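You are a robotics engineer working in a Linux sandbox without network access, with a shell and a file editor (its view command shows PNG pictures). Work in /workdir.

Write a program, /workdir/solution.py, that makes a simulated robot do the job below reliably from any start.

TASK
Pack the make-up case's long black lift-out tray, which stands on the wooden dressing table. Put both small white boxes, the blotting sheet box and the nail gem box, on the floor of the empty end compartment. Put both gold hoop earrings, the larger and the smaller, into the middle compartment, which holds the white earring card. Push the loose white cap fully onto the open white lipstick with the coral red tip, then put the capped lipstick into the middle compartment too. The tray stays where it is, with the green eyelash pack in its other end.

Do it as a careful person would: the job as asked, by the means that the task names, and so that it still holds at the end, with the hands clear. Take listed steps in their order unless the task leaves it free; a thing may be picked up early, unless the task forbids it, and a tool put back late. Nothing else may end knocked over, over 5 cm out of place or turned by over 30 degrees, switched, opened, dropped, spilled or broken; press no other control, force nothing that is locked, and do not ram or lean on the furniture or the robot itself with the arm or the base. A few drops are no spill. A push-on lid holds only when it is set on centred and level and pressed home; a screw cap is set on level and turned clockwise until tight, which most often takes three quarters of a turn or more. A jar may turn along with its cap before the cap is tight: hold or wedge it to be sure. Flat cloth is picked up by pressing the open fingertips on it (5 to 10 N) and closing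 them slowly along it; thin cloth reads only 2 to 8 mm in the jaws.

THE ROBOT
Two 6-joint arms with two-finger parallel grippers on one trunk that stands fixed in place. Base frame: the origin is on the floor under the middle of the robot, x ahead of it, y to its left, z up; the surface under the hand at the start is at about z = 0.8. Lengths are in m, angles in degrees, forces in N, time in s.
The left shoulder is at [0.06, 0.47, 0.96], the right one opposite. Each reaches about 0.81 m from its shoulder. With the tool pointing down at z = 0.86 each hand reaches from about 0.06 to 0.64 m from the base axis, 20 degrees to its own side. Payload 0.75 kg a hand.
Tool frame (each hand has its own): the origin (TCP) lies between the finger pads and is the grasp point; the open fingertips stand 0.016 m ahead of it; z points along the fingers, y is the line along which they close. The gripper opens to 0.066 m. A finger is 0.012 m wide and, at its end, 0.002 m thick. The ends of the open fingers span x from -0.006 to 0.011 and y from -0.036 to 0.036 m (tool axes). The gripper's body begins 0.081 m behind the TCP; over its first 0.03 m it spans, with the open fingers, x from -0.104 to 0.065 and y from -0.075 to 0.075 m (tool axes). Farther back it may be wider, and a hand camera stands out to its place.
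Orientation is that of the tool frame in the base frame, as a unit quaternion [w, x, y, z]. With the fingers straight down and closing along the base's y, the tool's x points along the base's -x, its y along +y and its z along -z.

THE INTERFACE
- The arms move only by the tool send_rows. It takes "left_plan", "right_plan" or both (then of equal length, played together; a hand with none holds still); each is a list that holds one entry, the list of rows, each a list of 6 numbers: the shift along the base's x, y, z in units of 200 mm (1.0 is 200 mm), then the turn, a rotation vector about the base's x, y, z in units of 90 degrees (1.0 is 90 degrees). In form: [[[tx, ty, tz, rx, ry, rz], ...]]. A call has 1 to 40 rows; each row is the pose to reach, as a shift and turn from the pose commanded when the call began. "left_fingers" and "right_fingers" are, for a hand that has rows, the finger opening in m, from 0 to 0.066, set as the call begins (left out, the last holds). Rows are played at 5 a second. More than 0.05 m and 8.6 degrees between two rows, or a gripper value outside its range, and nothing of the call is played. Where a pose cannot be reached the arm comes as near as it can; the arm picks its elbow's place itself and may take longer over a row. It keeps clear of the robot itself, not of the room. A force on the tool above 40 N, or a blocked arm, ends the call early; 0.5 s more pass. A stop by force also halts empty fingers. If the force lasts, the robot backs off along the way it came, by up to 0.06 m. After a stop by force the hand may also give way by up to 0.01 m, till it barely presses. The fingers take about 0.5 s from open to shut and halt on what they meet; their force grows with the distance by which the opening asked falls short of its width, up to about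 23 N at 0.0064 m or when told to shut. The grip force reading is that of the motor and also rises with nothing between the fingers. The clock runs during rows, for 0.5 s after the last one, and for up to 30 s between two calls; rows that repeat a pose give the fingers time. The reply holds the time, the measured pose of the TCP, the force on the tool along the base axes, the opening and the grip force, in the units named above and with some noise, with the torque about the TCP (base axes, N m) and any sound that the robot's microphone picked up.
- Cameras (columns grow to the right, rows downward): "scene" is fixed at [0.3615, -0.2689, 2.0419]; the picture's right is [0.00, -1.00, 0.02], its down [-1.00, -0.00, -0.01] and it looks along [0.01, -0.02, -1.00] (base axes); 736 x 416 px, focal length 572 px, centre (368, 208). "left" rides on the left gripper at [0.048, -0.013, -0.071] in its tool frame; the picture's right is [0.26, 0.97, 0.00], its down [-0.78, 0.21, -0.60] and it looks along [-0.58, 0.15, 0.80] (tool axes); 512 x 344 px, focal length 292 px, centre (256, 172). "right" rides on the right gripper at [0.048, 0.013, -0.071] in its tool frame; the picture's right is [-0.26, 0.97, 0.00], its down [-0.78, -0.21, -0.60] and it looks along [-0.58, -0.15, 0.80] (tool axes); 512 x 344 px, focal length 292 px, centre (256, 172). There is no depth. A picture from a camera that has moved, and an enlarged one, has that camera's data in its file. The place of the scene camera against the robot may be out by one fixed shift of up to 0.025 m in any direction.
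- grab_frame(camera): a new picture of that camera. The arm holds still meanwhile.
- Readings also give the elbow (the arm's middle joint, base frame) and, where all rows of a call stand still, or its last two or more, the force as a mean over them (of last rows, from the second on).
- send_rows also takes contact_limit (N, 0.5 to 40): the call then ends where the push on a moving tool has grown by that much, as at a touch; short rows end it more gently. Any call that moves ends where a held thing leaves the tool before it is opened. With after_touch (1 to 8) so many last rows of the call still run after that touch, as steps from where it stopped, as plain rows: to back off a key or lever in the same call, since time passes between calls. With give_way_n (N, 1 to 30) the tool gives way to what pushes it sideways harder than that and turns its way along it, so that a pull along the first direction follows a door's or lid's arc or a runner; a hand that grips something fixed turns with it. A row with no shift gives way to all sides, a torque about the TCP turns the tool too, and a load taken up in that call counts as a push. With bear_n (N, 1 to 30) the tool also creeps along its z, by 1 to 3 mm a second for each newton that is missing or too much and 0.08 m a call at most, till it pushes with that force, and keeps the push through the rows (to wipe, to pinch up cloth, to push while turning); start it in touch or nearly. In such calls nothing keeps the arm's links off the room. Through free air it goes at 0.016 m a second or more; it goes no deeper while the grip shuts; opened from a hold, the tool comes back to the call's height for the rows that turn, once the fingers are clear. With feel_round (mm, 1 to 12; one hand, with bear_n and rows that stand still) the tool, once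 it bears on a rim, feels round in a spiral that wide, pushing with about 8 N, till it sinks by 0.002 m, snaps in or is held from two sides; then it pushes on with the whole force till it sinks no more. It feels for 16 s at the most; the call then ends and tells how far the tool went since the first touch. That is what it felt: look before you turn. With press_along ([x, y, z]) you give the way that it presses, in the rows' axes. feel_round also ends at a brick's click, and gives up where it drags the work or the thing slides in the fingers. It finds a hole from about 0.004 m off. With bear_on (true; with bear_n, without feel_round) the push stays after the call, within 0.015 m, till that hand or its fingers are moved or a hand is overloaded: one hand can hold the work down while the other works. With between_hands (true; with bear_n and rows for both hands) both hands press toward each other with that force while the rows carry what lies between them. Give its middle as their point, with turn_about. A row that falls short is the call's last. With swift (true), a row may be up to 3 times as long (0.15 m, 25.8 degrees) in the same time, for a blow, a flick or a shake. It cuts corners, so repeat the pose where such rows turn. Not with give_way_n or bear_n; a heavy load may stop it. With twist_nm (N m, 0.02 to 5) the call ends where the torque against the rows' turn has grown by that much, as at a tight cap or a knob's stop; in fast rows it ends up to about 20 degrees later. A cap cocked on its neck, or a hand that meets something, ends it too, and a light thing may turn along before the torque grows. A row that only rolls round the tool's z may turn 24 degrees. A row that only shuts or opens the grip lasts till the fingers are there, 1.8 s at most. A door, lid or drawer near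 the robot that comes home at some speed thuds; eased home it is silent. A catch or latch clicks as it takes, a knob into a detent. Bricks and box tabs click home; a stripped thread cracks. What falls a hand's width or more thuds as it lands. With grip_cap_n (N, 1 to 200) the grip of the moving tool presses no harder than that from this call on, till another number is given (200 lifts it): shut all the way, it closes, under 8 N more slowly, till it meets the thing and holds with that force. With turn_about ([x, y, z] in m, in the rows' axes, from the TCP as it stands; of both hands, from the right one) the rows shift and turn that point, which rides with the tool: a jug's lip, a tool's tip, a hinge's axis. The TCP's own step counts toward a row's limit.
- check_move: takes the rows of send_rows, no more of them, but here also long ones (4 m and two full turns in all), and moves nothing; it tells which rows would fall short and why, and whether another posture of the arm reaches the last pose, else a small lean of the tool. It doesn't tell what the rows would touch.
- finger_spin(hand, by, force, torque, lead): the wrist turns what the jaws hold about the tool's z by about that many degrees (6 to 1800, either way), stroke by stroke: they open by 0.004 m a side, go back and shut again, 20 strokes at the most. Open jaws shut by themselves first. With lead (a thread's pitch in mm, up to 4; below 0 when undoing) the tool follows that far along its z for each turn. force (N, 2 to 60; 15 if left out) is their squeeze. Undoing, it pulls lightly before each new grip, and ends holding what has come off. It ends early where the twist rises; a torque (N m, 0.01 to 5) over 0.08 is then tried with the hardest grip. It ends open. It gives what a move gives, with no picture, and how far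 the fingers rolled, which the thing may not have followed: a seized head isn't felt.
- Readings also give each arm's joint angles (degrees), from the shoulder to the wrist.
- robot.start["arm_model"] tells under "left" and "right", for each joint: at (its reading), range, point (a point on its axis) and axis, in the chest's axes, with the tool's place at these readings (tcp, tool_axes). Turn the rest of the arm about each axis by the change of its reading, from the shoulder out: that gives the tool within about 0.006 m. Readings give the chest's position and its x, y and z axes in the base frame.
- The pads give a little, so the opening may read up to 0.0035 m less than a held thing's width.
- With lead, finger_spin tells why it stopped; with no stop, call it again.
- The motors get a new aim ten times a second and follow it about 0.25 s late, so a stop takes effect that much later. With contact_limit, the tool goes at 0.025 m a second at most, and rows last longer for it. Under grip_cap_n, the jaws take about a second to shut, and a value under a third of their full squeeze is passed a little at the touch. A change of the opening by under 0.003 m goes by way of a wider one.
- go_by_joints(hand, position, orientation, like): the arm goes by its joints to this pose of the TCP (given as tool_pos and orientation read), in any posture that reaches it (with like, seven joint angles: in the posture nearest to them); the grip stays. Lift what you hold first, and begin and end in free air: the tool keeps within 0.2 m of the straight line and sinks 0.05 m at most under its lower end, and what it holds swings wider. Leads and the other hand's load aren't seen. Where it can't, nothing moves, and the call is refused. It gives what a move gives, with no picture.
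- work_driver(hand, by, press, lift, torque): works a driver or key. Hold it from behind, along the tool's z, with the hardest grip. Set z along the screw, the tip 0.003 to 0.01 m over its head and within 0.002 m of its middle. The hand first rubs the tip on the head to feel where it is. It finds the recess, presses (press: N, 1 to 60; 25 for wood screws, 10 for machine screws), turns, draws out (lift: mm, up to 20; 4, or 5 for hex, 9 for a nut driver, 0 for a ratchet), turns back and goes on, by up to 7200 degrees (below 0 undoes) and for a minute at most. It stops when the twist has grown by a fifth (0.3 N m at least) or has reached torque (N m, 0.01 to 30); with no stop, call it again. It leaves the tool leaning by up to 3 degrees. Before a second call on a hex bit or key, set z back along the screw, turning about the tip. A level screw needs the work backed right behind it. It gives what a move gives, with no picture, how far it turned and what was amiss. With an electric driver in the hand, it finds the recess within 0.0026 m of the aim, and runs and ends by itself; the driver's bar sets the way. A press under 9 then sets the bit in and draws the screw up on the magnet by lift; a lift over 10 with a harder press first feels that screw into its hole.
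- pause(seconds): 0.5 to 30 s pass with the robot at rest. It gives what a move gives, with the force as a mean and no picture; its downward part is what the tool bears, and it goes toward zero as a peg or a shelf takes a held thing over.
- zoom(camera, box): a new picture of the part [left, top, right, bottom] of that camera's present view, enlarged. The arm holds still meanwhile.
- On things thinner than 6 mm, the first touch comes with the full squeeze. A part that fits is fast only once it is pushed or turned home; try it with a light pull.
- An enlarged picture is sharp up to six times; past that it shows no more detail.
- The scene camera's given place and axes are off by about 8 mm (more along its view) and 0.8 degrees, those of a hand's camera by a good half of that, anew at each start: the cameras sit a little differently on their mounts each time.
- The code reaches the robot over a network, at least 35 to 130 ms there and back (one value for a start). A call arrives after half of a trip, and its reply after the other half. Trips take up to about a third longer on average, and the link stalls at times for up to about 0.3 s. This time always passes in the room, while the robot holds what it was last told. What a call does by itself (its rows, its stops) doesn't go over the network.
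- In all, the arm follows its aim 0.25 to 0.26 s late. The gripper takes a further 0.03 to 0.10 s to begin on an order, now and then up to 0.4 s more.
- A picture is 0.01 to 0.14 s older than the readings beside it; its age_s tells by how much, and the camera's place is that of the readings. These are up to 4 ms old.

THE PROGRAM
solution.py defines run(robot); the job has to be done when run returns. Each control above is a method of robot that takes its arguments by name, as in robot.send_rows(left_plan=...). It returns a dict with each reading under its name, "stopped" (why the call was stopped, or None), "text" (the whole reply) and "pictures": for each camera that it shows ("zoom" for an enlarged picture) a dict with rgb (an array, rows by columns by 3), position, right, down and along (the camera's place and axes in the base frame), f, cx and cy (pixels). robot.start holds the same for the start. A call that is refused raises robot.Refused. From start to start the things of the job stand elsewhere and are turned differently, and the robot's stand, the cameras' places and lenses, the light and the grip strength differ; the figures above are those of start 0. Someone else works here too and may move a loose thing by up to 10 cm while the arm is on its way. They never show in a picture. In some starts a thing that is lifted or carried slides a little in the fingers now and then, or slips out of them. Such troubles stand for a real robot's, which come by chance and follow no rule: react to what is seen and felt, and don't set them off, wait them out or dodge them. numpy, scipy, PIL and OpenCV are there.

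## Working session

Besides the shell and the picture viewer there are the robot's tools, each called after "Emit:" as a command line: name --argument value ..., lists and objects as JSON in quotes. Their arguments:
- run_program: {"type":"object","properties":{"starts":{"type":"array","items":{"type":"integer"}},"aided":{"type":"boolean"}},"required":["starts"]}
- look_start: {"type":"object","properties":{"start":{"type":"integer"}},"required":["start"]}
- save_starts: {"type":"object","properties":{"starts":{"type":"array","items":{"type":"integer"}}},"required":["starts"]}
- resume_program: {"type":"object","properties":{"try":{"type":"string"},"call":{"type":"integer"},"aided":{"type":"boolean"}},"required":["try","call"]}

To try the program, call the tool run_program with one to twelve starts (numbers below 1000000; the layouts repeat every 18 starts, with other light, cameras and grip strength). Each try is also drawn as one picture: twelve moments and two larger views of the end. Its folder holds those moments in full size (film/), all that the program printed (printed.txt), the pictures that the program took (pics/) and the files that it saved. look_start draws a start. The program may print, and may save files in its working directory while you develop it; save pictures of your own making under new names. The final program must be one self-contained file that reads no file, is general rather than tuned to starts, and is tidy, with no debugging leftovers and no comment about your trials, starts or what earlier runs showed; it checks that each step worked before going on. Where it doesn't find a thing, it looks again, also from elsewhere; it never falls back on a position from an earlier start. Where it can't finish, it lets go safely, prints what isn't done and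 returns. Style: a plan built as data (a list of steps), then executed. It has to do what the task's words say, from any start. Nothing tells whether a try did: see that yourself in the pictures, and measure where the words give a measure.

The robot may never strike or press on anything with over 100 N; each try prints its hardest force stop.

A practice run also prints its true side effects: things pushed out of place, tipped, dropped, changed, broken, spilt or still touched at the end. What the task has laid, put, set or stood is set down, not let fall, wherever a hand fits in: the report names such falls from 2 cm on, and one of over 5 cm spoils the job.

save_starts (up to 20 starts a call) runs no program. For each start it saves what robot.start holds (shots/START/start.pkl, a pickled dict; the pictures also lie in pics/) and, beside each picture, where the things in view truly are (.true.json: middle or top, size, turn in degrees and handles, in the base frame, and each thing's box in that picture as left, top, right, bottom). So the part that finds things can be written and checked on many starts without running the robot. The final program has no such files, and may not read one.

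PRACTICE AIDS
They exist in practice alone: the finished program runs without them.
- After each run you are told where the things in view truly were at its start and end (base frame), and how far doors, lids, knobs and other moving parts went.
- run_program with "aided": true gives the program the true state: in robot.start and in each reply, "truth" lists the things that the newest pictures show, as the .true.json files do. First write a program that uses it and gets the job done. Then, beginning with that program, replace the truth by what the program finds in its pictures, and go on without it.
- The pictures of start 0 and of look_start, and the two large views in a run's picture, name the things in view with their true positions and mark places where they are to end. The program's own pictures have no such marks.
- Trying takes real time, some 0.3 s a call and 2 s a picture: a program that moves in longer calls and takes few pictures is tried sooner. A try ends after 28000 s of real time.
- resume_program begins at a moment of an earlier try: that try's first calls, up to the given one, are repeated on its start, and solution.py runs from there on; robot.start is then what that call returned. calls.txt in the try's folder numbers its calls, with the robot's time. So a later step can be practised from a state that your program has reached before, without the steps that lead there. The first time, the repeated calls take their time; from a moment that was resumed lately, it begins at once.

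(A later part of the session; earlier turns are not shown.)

```bash
cd /workdir/dev; cat p1_kin.py p2_arm.py
```

```text
"""Pack the make-up tray: two boxes, two hoop earrings and the capped lipstick.

The arms' readings are off by some millimetres and degrees, so each arm first calibrates
itself on its own fingertips and on the tray's rim. Things are found by fitting their known
shapes to the pictures, and each step is checked by eye before the next one begins.

Lengths are in m and angles in radians, unless a name or a comment says otherwise. A pose is
a 4 x 4 matrix. The pose of a hand has the tool's axes and lies between the fingertips.
"""
import functools
import itertools
from collections import Counter
from contextlib import suppress
from dataclasses import dataclass, field, replace

import cv2
import numpy as np
from scipy import ndimage
from scipy.optimize import differential_evolution
from scipy.spatial.transform import Rotation

DEG = np.pi / 180

# ----------------------------------------------------------------------------- measures

TABLE = 0.8
TRAY_OUTER = np.array([0.356, 0.143])
TRAY_INNER = np.array([0.347, 0.134])
TRAY_HEIGHT = 0.052
FLOOR_LEVEL = 0.003
FLOOR = TABLE + FLOOR_LEVEL
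TRIM_HEIGHT = 0.005
COMPARTMENT = np.array([0.108, 0.134])
COMPARTMENT_PITCH = 0.119
END, MIDDLE = -COMPARTMENT_PITCH, 0.0    # along the tray, whose x axis points to the eyelashes
CASE = np.array([0.38, 0.278, 0.455])
CASE_FRAME = 0.022
CARD = np.array([0.056, 0.066, 0.001])
BOX = np.array([0.074, 0.05, 0.022])
HOOP_RADIUS, HOOP_WIRE = 0.0282, 0.0026
CAP_RADIUS, CAP_HEIGHT = 0.0106, 0.0466
BASE_RADIUS, BASE_HEIGHT = 0.0106, 0.0265
SLEEVE_RADIUS, SLEEVE_TOP = 0.0075, 0.0457
BULLET_RADIUS, BULLET_SHOULDER, BULLET_TOP = 0.0059, 0.0583, 0.067
CAPPED_HEIGHT = BASE_HEIGHT + CAP_HEIGHT

OPEN = 0.066
FULL_SQUEEZE, CARTON_SQUEEZE = 200, 17   # N
TIP = np.array([0.0025, 0.0, 0.016])     # the middle of the fingertips, in the tool frame
FINGER_WIDTH, FINGER_END = 0.012, 0.0015
FINGER_FLARE, FINGER_TAPER = 0.36, 0.42  # growth of half width and thickness with the length


class Trouble(Exception):
    """A step did not go as planned."""


# ----------------------------------------------------------------------------- poses

def turn(axis, angle):
    """Poses turned about the axis 0, 1 or 2."""
    angle = np.asarray(angle, float)
    pose = np.tile(np.eye(4), angle.shape + (1, 1))
    i, j = (axis + 1) % 3, (axis + 2) % 3
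    pose[..., i, i] = pose[..., j, j] = np.cos(angle)
    pose[..., j, i], pose[..., i, j] = np.sin(angle), -np.sin(angle)
    return pose


def shift(x=0.0, y=0.0, z=0.0):
    """Poses that are only shifted."""
    offset = np.stack(np.broadcast_arrays(x, y, z), -1)
    pose = np.tile(np.eye(4), offset.shape[:-1] + (1, 1))
    pose[..., :3, 3] = offset
    return pose


def twist(motion):
    """Poses for shifts followed by rotation vectors."""
    motion = np.array(motion, float)
    pose = shift(*np.moveaxis(motion[..., :3], -1, 0))
    pose[..., :3, :3] = Rotation.from_rotvec(motion[..., 3:]).as_matrix()
    return pose


def inverse(pose):
    return np.linalg.inv(pose)


def transform(pose, points):
    return points @ np.swapaxes(pose[..., :3, :3], -1, -2) + pose[..., None, :3, 3]


def place_of(pose):
    return pose[..., :3, 3]


def yaw_of(pose):
    return np.arctan2(pose[1, 0], pose[0, 0])


def upright(pose, height):
    """The level pose at this height that is nearest to a pose."""
    return shift(*pose[:2, 3], height) @ turn(2, yaw_of(pose))


def difference(a, b):
    """The shifts and rotation vectors that lead from pose a to poses b, in the base's axes."""
    spin = Rotation.from_matrix(b[..., :3, :3] @ a[:3, :3].T).as_rotvec()
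    return np.concatenate([place_of(b) - place_of(a), spin], -1)


def untwist(pose):
    return difference(np.eye(4), pose)


def lean_of(pose):
    """The angle between the z axis and the vertical line."""
    return np.arccos(np.minimum(np.abs(pose[..., 2, 2]), 1))


def products(*batches):
    """All products of one pose from each batch."""
    poses = np.eye(4)[None]
    for batch in batches:
        poses = (poses[:, None] @ np.reshape(batch, (1, -1, 4, 4))).reshape(-1, 4, 4)
    return poses


def grid(*values):
    """All combinations of the values, as one flat array for each."""
    return [v.ravel() for v in np.meshgrid(*values, indexing="ij")]


def norm(vectors):
    return np.linalg.norm(vectors, axis=-1)


def nearest(places, clouds):
    """The distance from each place to the nearest point in any of the clouds."""
    points = np.concatenate([np.zeros((0, 3)), *clouds])
    return norm(places[:, None] - points).min(1, initial=np.inf)


DOWN = turn(1, np.pi)
YAWS = turn(2, np.arange(24) * 15 * DEG)


# ----------------------------------------------------------------------------- arm geometry

class Chain:
    """Waist, shoulder, elbow, forearm roll, wrist pitch and wrist roll of one arm."""

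    LOW = np.array([-120, -65, 20, -75, 15, -165]) * DEG
    HIGH = np.array([120, 76, 150, 75, 120, 165]) * DEG

    def __init__(self, model, chest):
        points = np.array(model["point"])
        self.shoulder = points[1] + chest
        self.upper = norm(points[3] - points[1])
        self.fore = norm(points[5] - points[3])
        self.to_tip = shift(*TIP) @ shift(z=norm(np.array(model["tcp"]) - points[5]))

    def frames(self, q):
        """The poses of shoulder, elbow, wrist and hand."""
        shoulder = shift(*self.shoulder) @ turn(2, q[..., 0]) @ turn(1, q[..., 1])
        elbow = shoulder @ shift(z=self.upper) @ turn(1, q[..., 2]) @ turn(2, q[..., 3])
        wrist = elbow @ shift(z=self.fore) @ turn(1, q[..., 4])
        return shoulder, elbow, wrist, wrist @ turn(2, q[..., 5]) @ self.to_tip

    def pose(self, q):
        return self.frames(q)[-1]

    def joints(self, pose):
        """The joint angles for poses of the hand; a pose too far away gives a straight arm."""
        x, y, z = np.moveaxis(place_of(pose @ inverse(self.to_tip)) - self.shoulder, -1, 0)
        out = np.hypot(x, y)
        cosine = (out**2 + z**2 - self.upper**2 - self.fore**2) / (2 * self.upper * self.fore)
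        elbow = np.arccos(np.clip(cosine, -1, 1))
        shoulder = np.arctan2(out, z) - np.arctan2(self.fore * np.sin(elbow),
                                                   self.upper + self.fore * np.cos(elbow))
        waist = np.arctan2(y, x)
        rest = turn(1, -shoulder - elbow) @ turn(2, -waist) @ pose
        return np.stack([waist, shoulder, elbow,
                         np.arctan2(rest[..., 1, 2], rest[..., 0, 2]),
                         np.arccos(np.clip(rest[..., 2, 2], -1, 1)),
                         np.arctan2(rest[..., 2, 1], -rest[..., 2, 0])], -1)

    def allows(self, q):
        return np.all((q > self.LOW) & (q < self.HIGH), axis=-1)

    def load(self, q):
        """The torque of the arm's own weight on each joint, as a share of its usual largest."""
        shoulder, elbow, wrist, hand = self.frames(q)
        hand_mass = transform(hand, np.array([[-0.02, 0, -0.13]]))[0]
        fore_mass = (place_of(elbow) + place_of(wrist)) / 2

        def torque(frame, axis, mass):
            return -np.cross(frame[:3, axis], mass - place_of(frame))[2]

        return np.array([0.0,
                         (torque(shoulder, 1, hand_mass) + torque(shoulder, 1, fore_mass)) / 0.9,
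                         (torque(elbow @ turn(2, -q[3]), 1, (hand_mass + fore_mass) / 2)) / 0.25,
                         torque(elbow, 2, hand_mass) / 0.05,
                         torque(wrist, 1, hand_mass) / 0.05,
                         torque(wrist, 2, hand_mass) / 0.02])


def finger_outline(opening, side, lengths):
    """The four edges of a finger, at these lengths from its end, in the hand's frame."""
    d = np.asarray(lengths)[:, None]
    half_width = np.minimum(FINGER_WIDTH / 2 + FINGER_FLARE * d, 0.032)
    thickness = np.minimum(FINGER_END + FINGER_TAPER * d, 0.026)
    x = half_width * [1, 1, -1, -1]
    y = side * (opening / 2 + thickness * [1, 0, 0, 1] + 0.09 * d * [0, 1, 1, 0])
    return np.stack(np.broadcast_arrays(x, y, -d), -1).reshape(-1, 3)


def hand_spheres(opening):
    """Centres and radii that cover the fingers, their rail, the cameras and the wrist."""
    lengths = np.r_[np.arange(0, 0.066, 0.005), 0.075, 0.09]
    parts = [(finger_outline(opening, side, lengths), 0.0) for side in (1, -1)]
    parts += [
        (np.stack(grid([-0.018, 0.013], np.linspace(-0.063, 0.063, 7), [-0.105]), -1), 0.017),
        (np.stack(grid([0.05], [-0.013, 0.013], [-0.1]), -1), 0.016),
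        (np.stack(grid([-0.097, -0.06], [-0.01, 0.01], [-0.13]), -1), 0.028),
        (np.stack(grid([-0.005], [0.0], [-0.15, -0.18, -0.215]), -1), 0.042),
    ]
    return (np.concatenate([centres for centres, _ in parts]),
            np.concatenate([np.full(len(centres), radius) for centres, radius in parts]))


TIGHT_BERTH, WIDE_BERTH = (0.0, 0.008), (0.006, 0.02)


@dataclass
class Block:
    """An obstacle: a cuboid round a pose, with the least and the wanted distance from it."""
    pose: np.ndarray
    size: np.ndarray
    berth: tuple = WIDE_BERTH

    def distance(self, points):
        outside = np.abs((points - place_of(self.pose)) @ self.pose[:3, :3]) - self.size / 2
        return norm(np.maximum(outside, 0)) + np.minimum(outside.max(-1), 0)

    def cuts(self, eye, points):
        """Whether the block lies between the eye and each point."""
        eye, points = ((p - place_of(self.pose)) @ self.pose[:3, :3] for p in (eye, points))
        shares = [(side * self.size / 2 - eye) / (points - eye + 1e-12) for side in (1, -1)]
        enter, leave = np.minimum(*shares).max(-1), np.maximum(*shares).min(-1)
        return (enter < leave) & (enter < 0.99) & (leave > 0)


def room(chain, q, opening, blocks, cargo=None):
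    """For each posture its room: 0 at the least distance from a block, 1 at the wanted one."""
    def share(gap, berth):
        return (gap - berth[0]) / (berth[1] - berth[0])

    _, elbow, wrist, hand = chain.frames(q)
    centres, radii = hand_spheres(opening)
    if cargo is not None:
        centres, radii = np.r_[centres, cargo], np.r_[radii, np.zeros(len(cargo))]
    shares = np.linspace(0, 0.85, 6)[:, None]
    forearm = place_of(elbow)[:, None] * (1 - shares) + place_of(wrist)[:, None] * shares
    points = np.concatenate([transform(hand, centres), forearm], 1)
    radii = np.r_[radii, np.full(len(shares), 0.035)]
    least = share(np.where(radii > 0, points[..., 2] - radii - TABLE, np.inf).min(1), WIDE_BERTH)
    for block in blocks:
        near = block.distance(place_of(hand)) < (0.55 if block.size[2] > 0.1 else 0.17)
        if near.any():
            gap = (block.distance(points[near]) - radii).min(1)
            least[near] = np.minimum(least[near], share(gap, block.berth))
    return least


def strain(chain, poses, opening, blocks, lift=0.0, cargo=None):
    """How awkward it is to come down by `lift` to each pose; infinite where it can't be done."""
    q, above = chain.joints(poses), chain.joints(shift(z=lift) @ poses)
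    cost = np.full(len(poses), np.inf)
    usable = chain.allows(q) & chain.allows(above) & (np.abs(q - above).max(-1) < 1.0)
    if usable.any():
        q, above = q[usable], above[usable]
        free = room(chain, q, opening, blocks, cargo)
        cost[usable] = (np.where(free < 0, np.inf, 4 * np.maximum(1 - free, 0) ** 2)
                        + (lean_of(poses[usable]) / (25 * DEG)) ** 2
                        + (np.maximum(38 * DEG - above[:, 2], 0) / (14 * DEG)) ** 2
                        + (np.maximum(35 * DEG - q[:, 4], 0) / (15 * DEG)) ** 2
                        + (q[:, 3] / (70 * DEG)) ** 2
                        + 0.3 * (q[:, 5] / (150 * DEG)) ** 2)
    return cost


# ----------------------------------------------------------------------------- estimation

class Filter:
    """A Kalman filter whose state has named parts: arms, the scene camera and things.

    A measurement is a pose that was fitted with the prediction and its doubt as the prior.
    `predict` gives that prediction from the parts with the given names.
    """

    def __init__(self):
        self.parts, self.state, self.covariance = {}, np.zeros(0), np.zeros((0, 0))

    def __getitem__(self, name):
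        return self.state[self.parts[name]]

    def restart(self, name, deviations):
        if name not in self.parts:
            self.parts[name] = len(self.state) + np.arange(len(deviations))
            self.state = np.pad(self.state, (0, len(deviations)))
            self.covariance = np.pad(self.covariance, (0, len(deviations)))
        part = self.parts[name]
        self.state[part] = self.covariance[part] = self.covariance[:, part] = 0
        self.loosen(name, deviations)

    def loosen(self, name, deviations):
        self.covariance[self.parts[name], self.parts[name]] += np.square(deviations)

    def slope(self, predict, names):
        """How the predicted pose moves, in its own axes, with each number of the state."""
        back, slope = inverse(predict()), np.zeros((6, len(self.state)))
        for index in np.concatenate([self.parts[name] for name in names]):
            self.state[index] += 1e-5
            slope[:, index] = untwist(back @ predict()) / 1e-5
            self.state[index] -= 1e-5
        return slope

    def doubt(self, predict, names, noise):
        slope = self.slope(predict, names)
        return slope @ self.covariance @ slope.T + noise

    def update(self, predict, names, noise, pose, covariance):
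        before = self.state
        for _ in range(3):
            slope = self.slope(predict, names)
            gain = self.covariance @ slope.T @ inverse(slope @ self.covariance @ slope.T + noise)
            surprise = untwist(inverse(predict()) @ pose) + slope @ (self.state - before)
            self.state = before + gain @ surprise
        keep = np.eye(len(before)) - gain @ slope
        self.covariance = keep @ self.covariance @ keep.T + gain @ (noise + covariance) @ gain.T


# ----------------------------------------------------------------------------- moving

class Arm:
    """One arm. Poses are true ones; postures are the joint angles as they are read.

    Its errors are an offset and a sag for each joint, a height, and its camera's shift and turn.
    Friction lets each joint trail its aim by up to its play; its slack is the share of that
    by which it trails now. The aims allow for it, and the play is learnt as joints turn back.
    """

    ERRORS = np.r_[np.full(6, 1.8 * DEG), np.full(6, 0.5 * DEG), 0.002,
                   np.full(3, 0.005), np.full(3, 0.5 * DEG)]
    PLAY = np.array([0.18, 0.1, 0.42, 0.25, 0.25, 0.18]) * DEG
    PLAY_BY_LOAD = np.array([0, 1.1, 0, 0, 0, 0]) * DEG
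    SAG_BY_LOAD = np.array([0, 1.4, 0, 0, 0, 0]) * DEG
    STILL = np.array([0.02, 0.04, 0.04, 0.06, 0.06, 0.15]) * DEG
    STIFFNESS = np.array([43, 265, 280, 10, 37, 10])    # N m / rad
    ROW_UNITS = np.array([0.2, 0.2, 0.2, 90 * DEG, 90 * DEG, 90 * DEG])
    ROW_SHIFT, ROW_TURN = 0.047, 8.2 * DEG
    STAGE = 0.012
    TOUCH = 0.002    # how far the aim may lie below a hand that is held up

    def __init__(self, robot, side, estimate):
        self.robot, self.side, self.estimate = robot, side, estimate
        estimate.restart(side, self.ERRORS)
        self.chain = Chain(robot.start["arm_model"][side], np.array(robot.start["chest position"]))
        self.friction, self.slack, self.sounds = np.ones(6), np.zeros(6), ""
        self.read(robot.start)
        self.first_picture = robot.start["pictures"][side]
        self.given_mount = inverse(self.chain.pose(self.q)) @ camera_pose(self.first_picture)
        self.calibrated = False
        self.held, self.hold = None, None

    def read(self, reply):
        tool = shift(*reply[self.side + "_tool_pos"])
        tool[:3, :3] = Rotation.from_quat(np.roll(reply[self.side + "_orientation"], -1)).as_matrix()
        self.q = self.chain.joints(tool @ shift(*TIP))
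        self.opening = reply[self.side + "_opening"]
        self.sounds += reply.get("heard") or ""
        self.reply = reply

    def pose(self, q=None):
        q = self.q if q is None else q
        errors = self.estimate[self.side]
        bent = q + errors[:6] + errors[6:12] * self.chain.load(q)
        return shift(z=errors[12]) @ self.chain.pose(bent)

    def posture(self, pose):
        errors = self.estimate[self.side]
        q = self.chain.joints(shift(z=-errors[12]) @ pose) - errors[:6]
        return q - errors[6:12] * self.chain.load(q)

    def mount(self):
        """The camera's pose in the hand."""
        return self.given_mount @ twist(self.estimate[self.side][13:])

    def send(self, rows, **options):
        options[self.side + "_plan"] = [(np.array(rows) / self.ROW_UNITS).tolist()]
        try:
            self.read(self.robot.send_rows(**options))
        except self.robot.Refused as refusal:
            raise Trouble(f"a move was refused ({refusal})") from refusal

    def set_fingers(self, opening, squeeze=FULL_SQUEEZE):
        before = self.q
        self.send(np.zeros((1, 6)), grip_cap_n=squeeze, **{self.side + "_fingers": float(opening)})
        self.slack = np.clip(self.slack - (self.q - before) / self.play(before), -1, 1)

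    def play(self, q):
        return self.friction * (self.PLAY + self.PLAY_BY_LOAD * np.abs(self.chain.load(q)))

    def aim(self, q, slack):
        return q + slack * self.play(q) - self.SAG_BY_LOAD * self.chain.load(q)

    def stations(self, postures):
        """The postures without their slightest changes, each with the slack that it leaves."""
        stations = [(self.q, self.slack)]
        for posture in postures:
            q, slack = stations[-1]
            moving = np.abs(posture - q) > self.STILL
            stations.append((np.where(moving, posture, q),
                             np.where(moving, np.sign(posture - q), slack)))
        return stations

    def paced(self, motions, pace):
        """Rows along the motions that begin and end gently."""
        motions = np.r_[np.zeros((1, 6)), motions]
        steps = np.diff(motions, axis=0)
        lengths = np.maximum(norm(steps[:, :3]) / self.ROW_SHIFT, norm(steps[:, 3:]) / self.ROW_TURN)
        way = np.r_[0, np.cumsum(lengths + 1e-9)]
        shares = np.r_[0.5, np.ones(max(0, int(np.ceil(way[-1] / pace - 1.25)))), 0.5, 0.25]
        marks = np.cumsum(shares) / shares.sum() * way[-1]
        return np.stack([np.interp(marks, way, column) for column in motions.T], -1)

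    def learn_play(self, before, q, slack):
        pushed, short = q != before, (q - self.q) / self.play(q)
        if np.abs(q - before).max() < 5 * DEG:
            turned_back = pushed & (self.slack * slack < 0)
            self.friction = np.clip(self.friction * (1 + 0.15 * turned_back * short * slack), 0.7, 1.7)
            stuck = pushed & ((self.q - before) * slack < 0.3 * np.abs(q - before))
            slack = np.where(pushed, np.where(stuck, 0.85, 1) * slack, np.clip(slack + short, -1, 1))
        self.slack = slack

    def follow(self, postures, pace=1.0):
        """Move through the postures."""
        while len(postures):
            before, stations = self.q, self.stations(postures)
            tools = self.chain.pose(np.array([self.aim(*s) for s in stations])) @ shift(*-TIP)
            motions = difference(tools[0], tools[1:])
            count = max(1, np.logical_and.accumulate(norm(motions[:, 3:]) < 150 * DEG).sum())
            while len(rows := self.paced(motions[:count], pace)) > 40:
                count, pace = (count * 3 // 4, pace) if count > 1 else (1, pace * 1.3)
            self.send(rows)
            if self.reply["stopped"]:
                self.slack = np.zeros(6)
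                raise Trouble(self.reply["stopped"])
            self.learn_play(before, *stations[count])
            postures = postures[count:]

    def line(self, start, end, spacing=0.02):
        """Postures that lead the fingertips straight from one posture to another."""
        ends = place_of(self.chain.pose(np.array([start, end])))
        count = 1 + int(max(norm(ends[1] - ends[0]) / spacing, np.abs(end - start).max() / 0.15))
        poses = self.chain.pose(np.linspace(start, end, count + 1)[1:])
        poses[:, :3, 3] = np.linspace(*ends, count + 1)[1:]
        return self.chain.joints(poses)

    def slide(self, pose, pace=0.5):
        """Go straight to a pose nearby."""
        postures = self.line(self.q, self.posture(pose), 0.005)
        if np.abs(np.diff(np.r_[[self.q], postures], axis=0)).max() > 0.5:
            raise Trouble("the wrist would have to swing round")
        self.follow(postures, pace)

    def rise(self, height):
        self.slide(shift(z=height) @ self.pose())

    def lower(self, pose):
        """Go down in short stages till there or held up. Gives the height that is left."""
        left = self.pose()[2, 3] - pose[2, 3]
        for height in np.linspace(left, 0, 2 + int(abs(left) / self.STAGE))[1:]:
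            self.slide(shift(z=height) @ pose, 0.3)
            left = self.pose()[2, 3] - pose[2, 3]
            if left - height > self.STAGE / 2:
                break
        if (leaning := left - height - self.TOUCH) > 0.001:
            self.send(np.outer([0.5, 1], [0, 0, leaning, 0, 0, 0]))
        return left

    def press(self, force):
        """Push straight down with about this force in N, and ease off again."""
        nudged = self.chain.pose(self.q + 1e-4 * np.eye(6))
        rises = (nudged - self.chain.pose(self.q))[:, 2, 3] / 1e-4
        forces = np.interp(np.arange(15), [0, 5, 10, 14], [0, force, force, 0])
        tools = self.chain.pose(self.q - np.outer(forces, rises / self.STIFFNESS)) @ shift(*-TIP)
        self.send(difference(tools[0], tools[1:]))

    def settle(self, pose, within=0.001, height_within=0.002, rounds=5):
        """Correct the hand's miss of a pose till it is small, with as few joints as will do."""
        for _ in range(rounds):
            miss = difference(self.pose(), pose)
            if abs(miss[2]) > height_within or norm(miss[:2]) > 0.003 or norm(miss[3:]) > 1.2 * DEG:
                self.slide(pose)
            elif norm(miss[:2]) > within:
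                wrist = np.eye(6)[3:5]
                slopes = place_of(self.chain.pose(self.q + 1e-4 * wrist) - self.chain.pose(self.q))
                turns = np.linalg.lstsq(slopes[:, :2].T / 1e-4, miss[:2], rcond=0.2)[0]
                self.follow([self.q + 0.9 * turns @ wrist])
            else:
                return

    def retreats(self, q):
        """Postures with the hand drawn up, back and aside from a posture."""
        pose, waist = self.chain.pose(q), shift(*self.chain.shoulder)
        reach = place_of(pose)[:2] - self.chain.shoulder[:2]
        back = -np.r_[np.outer([0, 0.07, 0.15, 0.25], reach / norm(reach)), [[0.05, 0], [0.1, 0]]]
        rise = max(0.01, TABLE + 0.11 - self.pose(q)[2, 3])
        swings = waist @ turn(2, np.array([0, -14, 14]) * DEG) @ inverse(waist)
        postures = self.chain.joints(products(swings, shift(*back.T, rise), pose))
        return [q] + list(postures[self.chain.allows(postures)])

    def route(self, goal, blocks, cargo):
        """The best of many ways to a posture that keeps clear of the blocks.

        A load is kept over the table: if possible, no nearer to its edge than at either end.
        """
        def cost(way):
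            ahead = self.chain.pose(way)[:, 0, 3]
            overhang = ahead[[0, -1]].min() - ahead.min() if self.held else 0
            return norm(np.diff(way, axis=0)).sum() + 30 * overhang

        @functools.cache
        def leg(start, end):
            postures = self.line(np.array(start), np.array(end))
            smooth = np.abs(np.diff(np.r_[[start], postures], axis=0)).max() < 0.4
            free = room(self.chain, postures, self.opening, blocks, cargo).min()
            return postures, free if smooth else -np.inf

        wanted = min(1, room(self.chain, np.array([self.q, goal]), self.opening, blocks, cargo).min())
        ways = [np.array([self.q, first, last, goal])
                for first in self.retreats(self.q) for last in self.retreats(goal)]
        best, most = None, min(0, wanted - 0.15)
        for way in sorted(ways, key=cost):
            legs = [leg(tuple(a), tuple(b)) for a, b in zip(way, way[1:]) if (a != b).any()]
            free = min(free for _, free in legs)
            if free > most:
                best, most = np.concatenate([postures for postures, _ in legs]), free
            if most > wanted - 0.05:
                break
        if best is None:
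            raise Trouble("there is no free way for the arm")
        return best

    def travel(self, pose, blocks):
        cargo = transform(self.hold, self.held.shape.vertices) if self.held else None
        self.follow(self.route(self.posture(pose), blocks, cargo))


def camera_pose(data):
    """The pose that is given with a picture."""
    pose = shift(*data["position"])
    axes = np.stack([data["right"], data["down"], data["along"]], 1)
    pose[:3, :3] = Rotation.from_matrix(axes).as_matrix()
    return pose


def shot(robot, camera, box=None):
    """The data of a new picture, or of the enlarged part of one."""
    if box is None:
        return robot.grab_frame(camera=camera)["pictures"][camera]
    return robot.zoom(camera=camera, box=[int(round(edge)) for edge in box])["pictures"]["zoom"]
```

```bash
cd /workdir/dev; cat p3_see.py
```

```text
# ----------------------------------------------------------------------------- shapes

def rectangle(size, z, count=1):
    """Points round a rectangle, `count` on each side."""
    corners = np.array([[1, 1], [-1, 1], [-1, -1], [1, -1], [1, 1]]) * np.array(size[:2]) / 2
    points = np.concatenate([np.linspace(a, b, count, endpoint=False)
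                             for a, b in zip(corners, corners[1:])])
    return np.c_[points, np.full(len(points), z)]


def circle(radius, z, count=32):
    angles = np.arange(count) * 2 * np.pi / count
    return np.c_[radius * np.cos(angles), radius * np.sin(angles), np.full(count, z)]


def lathe(*profile):
    """The vertices of a round body from its radii and heights."""
    return np.concatenate([circle(radius, z) for radius, z in profile])


def across_rectangle(size, z, gap, count):
    """Pairs of points just inside and just outside a rectangle."""
    middles = rectangle(size, z, 2 * count)[1::2]
    outward = np.where(np.isclose(np.abs(middles), np.r_[size[:2], np.inf] / 2), np.sign(middles), 0)
    return np.stack([middles - gap * outward, middles + gap * outward], 1)


# A colour holds weights for the logarithms of red, green and blue. Their sum is at least one
# higher on the thing than beside it, whatever the light and the camera's cast.
DARK = np.array([0, -0.5, -2.0])
BLACK = np.array([-2.0, -0.5, 0])
BRIGHT = np.array([0, 0, 6.0])
PALE = np.array([-4.0, 0, 6.0])
GOLD = np.array([2.0, 2.0, -4.0])
CORAL = np.array([4.0, -4.0, 0])
PINK = np.array([4.0, -8.0, 4.0])
UNSURE, ANY_CHANGE = np.zeros(3), 4.0    # where the colour is unsure, any change of it counts


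@dataclass(eq=False)
class Shape:
    """How a thing looks. Its origin is the middle of its foot.

    In each row of the probes the first point has the colour and the others lack it. The solids
    are convex, and the later ones hide the earlier ones; those with a colour are looked for. The
    step and the yaws are those of a search. The slop is how far the outline may be from the
    solids', and the glare is the share of it that can't be made out.
    """
    colour: np.ndarray
    probes: np.ndarray
    solids: list
    step: float
    yaws: np.ndarray = field(default_factory=lambda: np.zeros(1))
    slop: float = 0.0002
    glare: float = 0.0

    @property
    def vertices(self):
        return np.concatenate([vertices for vertices, _ in self.solids])

    @property
    def size(self):
        return np.abs(self.vertices).max(0) * [2, 2, 1]

    def held_at(self, pose):
        """How a white thing looks at a pose in a hand, whose shadow leaves only its outline."""
        return replace(self, solids=[(transform(pose, vertices), UNSURE)
                                     for vertices, colour in self.solids if colour is PALE])


def finger_body(opening, side, lengths):
    """A finger's four edges as the hand camera sees them, at these lengths from its end."""
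    end = np.array([[-0.0047, 0.0016], [-0.0047, 0], [0.0053, 0], [0.0053, 0.0016]])
    growth = np.array([[-0.34, 0.42], [-0.34, 0.08], [0.2, 0.08], [0.2, 0.42]])
    return np.concatenate([np.c_[(end + d * growth + [0, opening / 2]) * [1, side], np.full(4, 0.0005 - d)]
                           for d in lengths])


def fingers_shape(opening):
    pairs = []
    for side, gap in itertools.product((1, -1), (0.0015, 0.004, 0.008)):
        for length, corner, outward in [(0.001, 1, [0, -side, 1]), (0.001, 2, [0, -side, 1])] + [
                (d, *way) for d in (0.001, 0.008, 0.02) for way in ((1, [-1, 0, 0]), (2, [0, -side, 0]))]:
            ring = finger_body(opening, side, [length])
            pairs += [(ring[corner] + depth * (ring.mean(0) - ring[corner]),
                       ring[corner] + gap * np.array(outward)) for depth in (0.2, 1)]
    solids = [(finger_body(opening, side, [0, 0.03]), BLACK) for side in (1, -1)]
    return Shape(BLACK, np.array(pairs), solids, 0.003, glare=0.35)


HALF_TURN = np.arange(18) * 10 * DEG
TRAY_SHAPE = Shape(
    DARK, np.concatenate([across_rectangle(TRAY_INNER, TRAY_HEIGHT, gap, 5)
                          for gap in (0.003, 0.007, 0.014)]),
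    [(rectangle(TRAY_INNER, TRAY_HEIGHT - TRIM_HEIGHT / 3, 12), DARK)],
    0.01, np.arange(36) * 5 * DEG, slop=0.0015)
CARD_SHAPE = Shape(
    BRIGHT / 3, np.concatenate([across_rectangle(CARD, CARD[2], gap, 4) for gap in (0.002, 0.005)]),
    [(rectangle(CARD, CARD[2], 3), BRIGHT / 3)], 0.003, HALF_TURN)
BOX_SHAPE = Shape(
    BRIGHT / 2, across_rectangle(BOX, BOX[2], 0.004, 4),
    [(np.r_[rectangle(BOX, 0), rectangle(BOX, BOX[2])], PALE), (rectangle(BOX, BOX[2]), BRIGHT)],
    0.004, HALF_TURN)
HOOP_SHAPE = Shape(
    GOLD, np.stack([circle(HOOP_RADIUS + gap, HOOP_WIRE / 2, 24) for gap in (0, -0.0045, 0.0045)], 1),
    [(circle(HOOP_RADIUS + side * HOOP_WIRE / 2, HOOP_WIRE / 2), 1.3 * side * GOLD) for side in (1, -1)],
    0.0018, slop=0.001, glare=0.25)
CAP_SHAPE = Shape(
    BRIGHT / 2, np.stack([circle(CAP_RADIUS + gap, CAP_HEIGHT, 16) for gap in (-0.003, 0.003)], 1),
    [(lathe((CAP_RADIUS, 0), (CAP_RADIUS, CAP_HEIGHT)), PALE), (circle(CAP_RADIUS, CAP_HEIGHT), BRIGHT)],
    0.002)
BASE = lathe((BASE_RADIUS, 0), (BASE_RADIUS, BASE_HEIGHT))
LIPSTICK_SHAPE = Shape(
    CORAL, np.stack([circle(radius, 0.056, 12) for radius in (0.0025, 0.011)], 1),
    [(BASE, None), (lathe((SLEEVE_RADIUS, BASE_HEIGHT), (SLEEVE_RADIUS, SLEEVE_TOP)), GOLD),
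     (lathe((BULLET_RADIUS, SLEEVE_TOP), (BULLET_RADIUS, BULLET_SHOULDER), (0.002, BULLET_TOP)), CORAL)],
    0.002, glare=0.1)
CAPPED_SHAPE = Shape(
    CAP_SHAPE.colour, CAP_SHAPE.probes + [0, 0, BASE_HEIGHT],
    [(BASE, None)] + [(vertices + [0, 0, BASE_HEIGHT], colour) for vertices, colour in CAP_SHAPE.solids],
    0.002, glare=0.15)


# ----------------------------------------------------------------------------- pictures

@dataclass
class Sighting:
    """A fitted pose, with the shares of the outline that were in view and that matched.

    The surprise is the distance from the expected pose, in standard deviations.
    """
    pose: np.ndarray
    covariance: np.ndarray
    in_view: float = 0.0
    matched: float = 0.0
    surprise: float = 0.0

    @property
    def quality(self):
        return self.matched * min(1.0, self.in_view / 0.5)


class Picture:
    """A picture in which shapes are sought.

    `locate` gives its camera's pose as now known, and the doubt is that of the camera's height.
    """

    random = np.random.default_rng(0)

    def __init__(self, camera, data, locate, doubt=0.015):
        self.camera, self.locate, self.doubt = camera, locate, doubt
        self.rgb = cv2.GaussianBlur(data["rgb"].astype(np.float32), (0, 0), 0.6)
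        self.focal, self.centre = data["f"], np.array([data["cx"], data["cy"]]) - 0.5
        self.size = np.array(self.rgb.shape[1::-1])
        self.hidden = np.zeros(self.rgb.shape[:2], np.uint8)
        self.blocks = []

    def pixels(self, points):
        """Where points in the camera's frame appear."""
        return self.centre + self.focal * points[..., :2] / np.maximum(points[..., 2:], 1e-3)

    def seen_from(self, poses):
        return inverse(self.locate()) @ poses

    def hide(self, pose, vertices):
        """Ignore what lies behind a convex body."""
        points = transform(self.seen_from(pose), vertices)
        hull = cv2.convexHull(self.pixels(points[points[:, 2] > 0.005]).round().astype(np.int32))
        cv2.fillConvexPoly(self.hidden, hull, 1)
        cv2.polylines(self.hidden, [hull], True, 1, int(self.focal / 45))

    def sample(self, image, pixels):
        """The image's values at the pixels; not a number where nothing is seen."""
        image = image.astype(np.float32)
        image[self.hidden > 0] = np.nan
        where = np.clip(pixels, -9, 9999).astype(np.float32).reshape(len(pixels), -1, 2)
        values = cv2.remap(image, where, None, cv2.INTER_LINEAR, borderValue=(np.nan,) * 4)
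        return values.reshape(pixels.shape[:-1] + image.shape[2:])

    def tint(self, colour):
        return np.log(self.rgb + 10) @ colour

    def tint_at(self, colour, points):
        pixels = self.pixels(transform(inverse(self.locate()), points))
        return self.sample(self.tint(colour), pixels)

    def shows(self, points, cameras=None):
        """Whether points are in plain view, from this camera's pose or from each of others."""
        cameras = self.locate()[None] if cameras is None else cameras
        shown = self.sample(self.hidden, self.pixels(transform(inverse(cameras), points))) == 0
        for block in self.blocks:
            shown &= ~block.cuts(place_of(cameras)[:, None], points)
        return shown

    def scores(self, shape, poses):
        """For each pose, the share of the shape's probes that see what they should."""
        tint, probes, scores = self.tint(shape.colour), shape.probes.astype(np.float32), []
        for batch in np.array_split(self.seen_from(poses).astype(np.float32), 1 + len(poses) // 4000):
            pixels = self.pixels(transform(batch, probes.reshape(-1, 3)))
            values = self.sample(tint, pixels).reshape(len(batch), *probes.shape[:2])
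            contrast = np.nan_to_num(values[..., 0] - values[..., 1:].max(-1))
            scores.append(np.clip(contrast, -0.3, 1).mean(1))
        return np.concatenate(scores)

    def scan(self, shape, low, high, z=TABLE, count=4):
        """The likeliest upright poses of a shape between two corners, well apart."""
        x, y = grid(*(np.arange(a, b, shape.step) for a, b in zip(low, high)))
        middle = np.c_[x, y, np.full(len(x), z + shape.probes[..., 2].mean())]
        pixels = self.pixels(transform(inverse(self.locate()), middle))
        keep = np.all(np.abs(pixels - self.size / 2) < self.size / 2, -1)
        if not keep.any():
            return []
        places = shift(x[keep], y[keep], z)
        scores = np.array([self.scores(shape, places @ turn(2, yaw)) for yaw in shape.yaws])
        yaws, scores, poses = shape.yaws[scores.argmax(0)], scores.max(0), []
        while len(poses) < count and scores.max() > 0.15:
            best = scores.argmax()
            poses.append(places[best] @ turn(2, yaws[best]))
            scores[norm(place_of(places) - place_of(places[best])) < 6 * shape.step] = 0
        return poses

    def home_in(self, shape, pose, spread):
        """The pose that suits the probes best; the spread's columns are its likely errors."""
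        best = np.zeros((1, spread.shape[1]))
        for scale, kept in ((1.4, 20), (0.6, 10), (0.3, 5), (0.15, 2), (0.07, 1)):
            steps = scale * self.random.standard_normal((1500 // len(best), *best.shape))
            tries = np.concatenate([best, *(best + steps)])
            scores = self.scores(shape, pose @ twist(tries @ spread.T))
            best = tries[np.argsort(0.004 * norm(tries) ** 2 - scores)[:kept]]
        return best[0]

    def outline(self, shape, pose):
        """Points on the shape's outline, with their outward normals in the picture and colours."""
        parts, local = [], self.seen_from(pose)
        for vertices, colour in shape.solids:
            vertices = vertices[transform(local, vertices)[:, 2] > 0.02]
            if colour is None or len(vertices) < 3:
                continue
            corners = self.pixels(transform(local, vertices)).astype(np.float32)
            order = cv2.convexHull(corners, returnPoints=False)[:, 0]
            corners, loop = corners[order], vertices[np.r_[order, order[0]]]
            normals = (np.roll(corners, -1, 0) - corners)[:, ::-1] * [1, -1]
            lengths = norm(normals) + 1e-9
            normals /= lengths[:, None]
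            for index, (points, *rest) in enumerate(parts):
                offsets = self.pixels(transform(local, points))[:, None] - corners
                clear = (offsets * normals).sum(-1).max(-1) > 1.5
                parts[index] = [column[clear] for column in (points, *rest)]
            way = np.r_[0, np.cumsum(lengths)] * norm(transform(local, vertices).mean(0)) / self.focal
            marks = np.arange(shape.step / 4, way[-1], shape.step / 2)
            points = np.stack([np.interp(marks, way, column) for column in loop.T], -1)
            parts.append([points, normals[np.searchsorted(way, marks) - 1],
                          np.tile(colour, (len(points), 1))])
        return [np.concatenate(column) for column in zip(*parts)] or [np.zeros((0, n)) for n in (3, 2, 3)]

    def edges(self, pixels, normals, colours, reach):
        """The best edge along each normal, whether it could be looked for, and whether it is there."""
        steps = np.arange(-int(2 * reach) - 5, int(2 * reach) + 6) / 2
        profiles = self.sample(self.rgb, pixels[:, None] + steps[:, None] * normals[:, None])
        in_view = ~np.isnan(profiles[:, np.abs(steps) <= 2]).any((1, 2))
        changes = np.nan_to_num(np.log((profiles[:, 2:-8] + 10) / (profiles[:, 8:-2] + 10)))
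        drops = np.where(colours.any(-1)[:, None], (changes * colours[:, None]).sum(-1),
                         ANY_CHANGE * norm(changes))
        best = (np.tanh(drops / 3) * (1 - 0.4 * (steps[5:-5] / reach) ** 2)).argmax(1)
        rows, near = np.arange(len(best))[:, None], best[:, None] + np.arange(1, 9)
        steepness = np.nan_to_num(norm(np.diff(profiles, axis=1))[rows, near]) ** 3 + 1e-9
        offsets = ((steps[near] + 0.25) * steepness).sum(1) / steepness.sum(1)
        return pixels + offsets[:, None] * normals, in_view, in_view & (drops[rows[:, 0], best] > 0.6)

    def fit(self, shape, pose, spread, guess=None):
        """Fit the shape's outline to the picture's edges, with the pose and spread as the prior."""
        size, local = spread.shape[1], self.seen_from(pose)
        x = np.zeros(size) if guess is None else guess
        nudges = np.r_[np.zeros((1, size)), 1e-3 * np.eye(size)]
        step = shape.step * self.focal / norm(place_of(local))
        for reach in np.maximum(step * np.array([1.3, 0.7, 0.3]), [3, 2.5, 2]):
            now = pose @ twist(spread @ x)
            points, normals, colours = self.outline(shape, now)
            if not len(points):
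                return Sighting(now, spread @ spread.T)
            pixels = self.pixels(transform(self.seen_from(now), points))
            edges, in_view, found = self.edges(pixels, normals, colours, reach)
            for block in self.blocks:
                in_view &= ~block.cuts(place_of(self.locate()), transform(now, points))
            for _ in range(4):
                moved = self.pixels(transform(local @ twist((x + nudges) @ spread.T), points))
                misses = ((moved - edges) * normals).sum(-1)
                slopes = (misses[1:] - misses[0]) / 1e-3
                weights = (found & in_view) / (1 + (3 * misses[0] / reach) ** 2)
                stiffness = (slopes * weights) @ slopes.T + np.eye(size)
                x = x - np.linalg.solve(stiffness, (slopes * weights) @ misses[0] + x)
        matched = found & in_view & (np.abs(misses[0]) < max(1.0, 0.6 * reach))
        return Sighting(pose @ twist(spread @ x), spread @ inverse(stiffness) @ spread.T,
                        in_view.mean(), matched.sum() / max(1, in_view.sum()) / (1 - shape.glare),
                        norm(x))

    def track(self, shape, pose, spread):
        """Find a shape that is known to be near a pose."""
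        return self.fit(shape, pose, spread, self.home_in(shape, pose, spread))

    def find(self, shape, low, high, z=TABLE):
        """Sightings of an upright shape between two corners, the best first."""
        aside, tilt = 2 * shape.step + self.doubt, 2 * self.doubt
        spread = np.diag([aside, aside, self.doubt, tilt, tilt, 0.2 * (len(shape.yaws) > 1)])
        sightings = [self.fit(shape, pose, spread) for pose in self.scan(shape, low, high, z)]
        return sorted(sightings, key=lambda sighting: -sighting.quality)

    def find_case(self):
        """The middle of the case whose silhouette best covers what is pink, and how well it does."""
        pixels = np.stack(grid(*(np.arange(2, size, 4) for size in self.size)), -1)
        tint = self.sample(cv2.GaussianBlur(self.tint(PINK), (0, 0), 1.5), pixels)
        pink = np.nan_to_num(np.clip(2 * (tint - np.nanmedian(tint) - 0.6), -1, 1))
        camera = self.locate()
        ends = transform(camera, np.c_[(pixels - self.centre) / self.focal, np.ones(len(pixels))] * 3)

        def middle(x, y, yaw):
            return shift(x, y, TABLE + CASE[2] / 2) @ turn(2, yaw)

        def covered(values):
            return pink[Block(middle(*values), CASE - CASE_FRAME).cuts(place_of(camera), ends)]

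        best = differential_evolution(lambda values: -covered(values).sum(),
                                      [(0.55, 0.9), (-0.7, 0.7), (-0.3, 0.3)],
                                      popsize=10, tol=0.002, polish=False, seed=self.random)
        return middle(*best.x), np.mean(covered(best.x))


def find_tumbled(pictures, shape, place, allowed):
    """The pose round a place, at any height and tilt, that suits all the pictures best."""
    random, reach = Picture.random, 0.07
    x, y, rise, heading, tilt, yaw = random.uniform(
        [-reach, -reach, 0, 0, -0.1, 0], [reach, reach, 1, 2 * np.pi, 1.4, 2 * np.pi], (400000, 6)).T
    lowest = np.sin(tilt) * shape.size[1] / 2
    height = TABLE + lowest + rise * (TRAY_HEIGHT + 0.003 - lowest)
    poses = shift(place[0] + x, place[1] + y, height) @ turn(2, heading) @ turn(0, tilt) @ turn(2, yaw)
    spread = shape.step * np.r_[1, 1, 2, np.full(3, 3 / shape.size[1])]
    for kept, scale in ((600, 1.5), (200, 1), (60, 0.6), (20, 0.3), (5, 0.15), (1, 0)):
        poses = poses[allowed(place_of(poses))]
        scores = sum(picture.scores(shape, poses) for picture in pictures)
        poses = poses[np.argsort(-scores)[:kept]]
        steps = scale * spread * random.standard_normal((kept * 60, 6))
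        poses = np.r_[poses, np.repeat(poses, 60, 0) @ twist(steps)]
    return poses[0]
```

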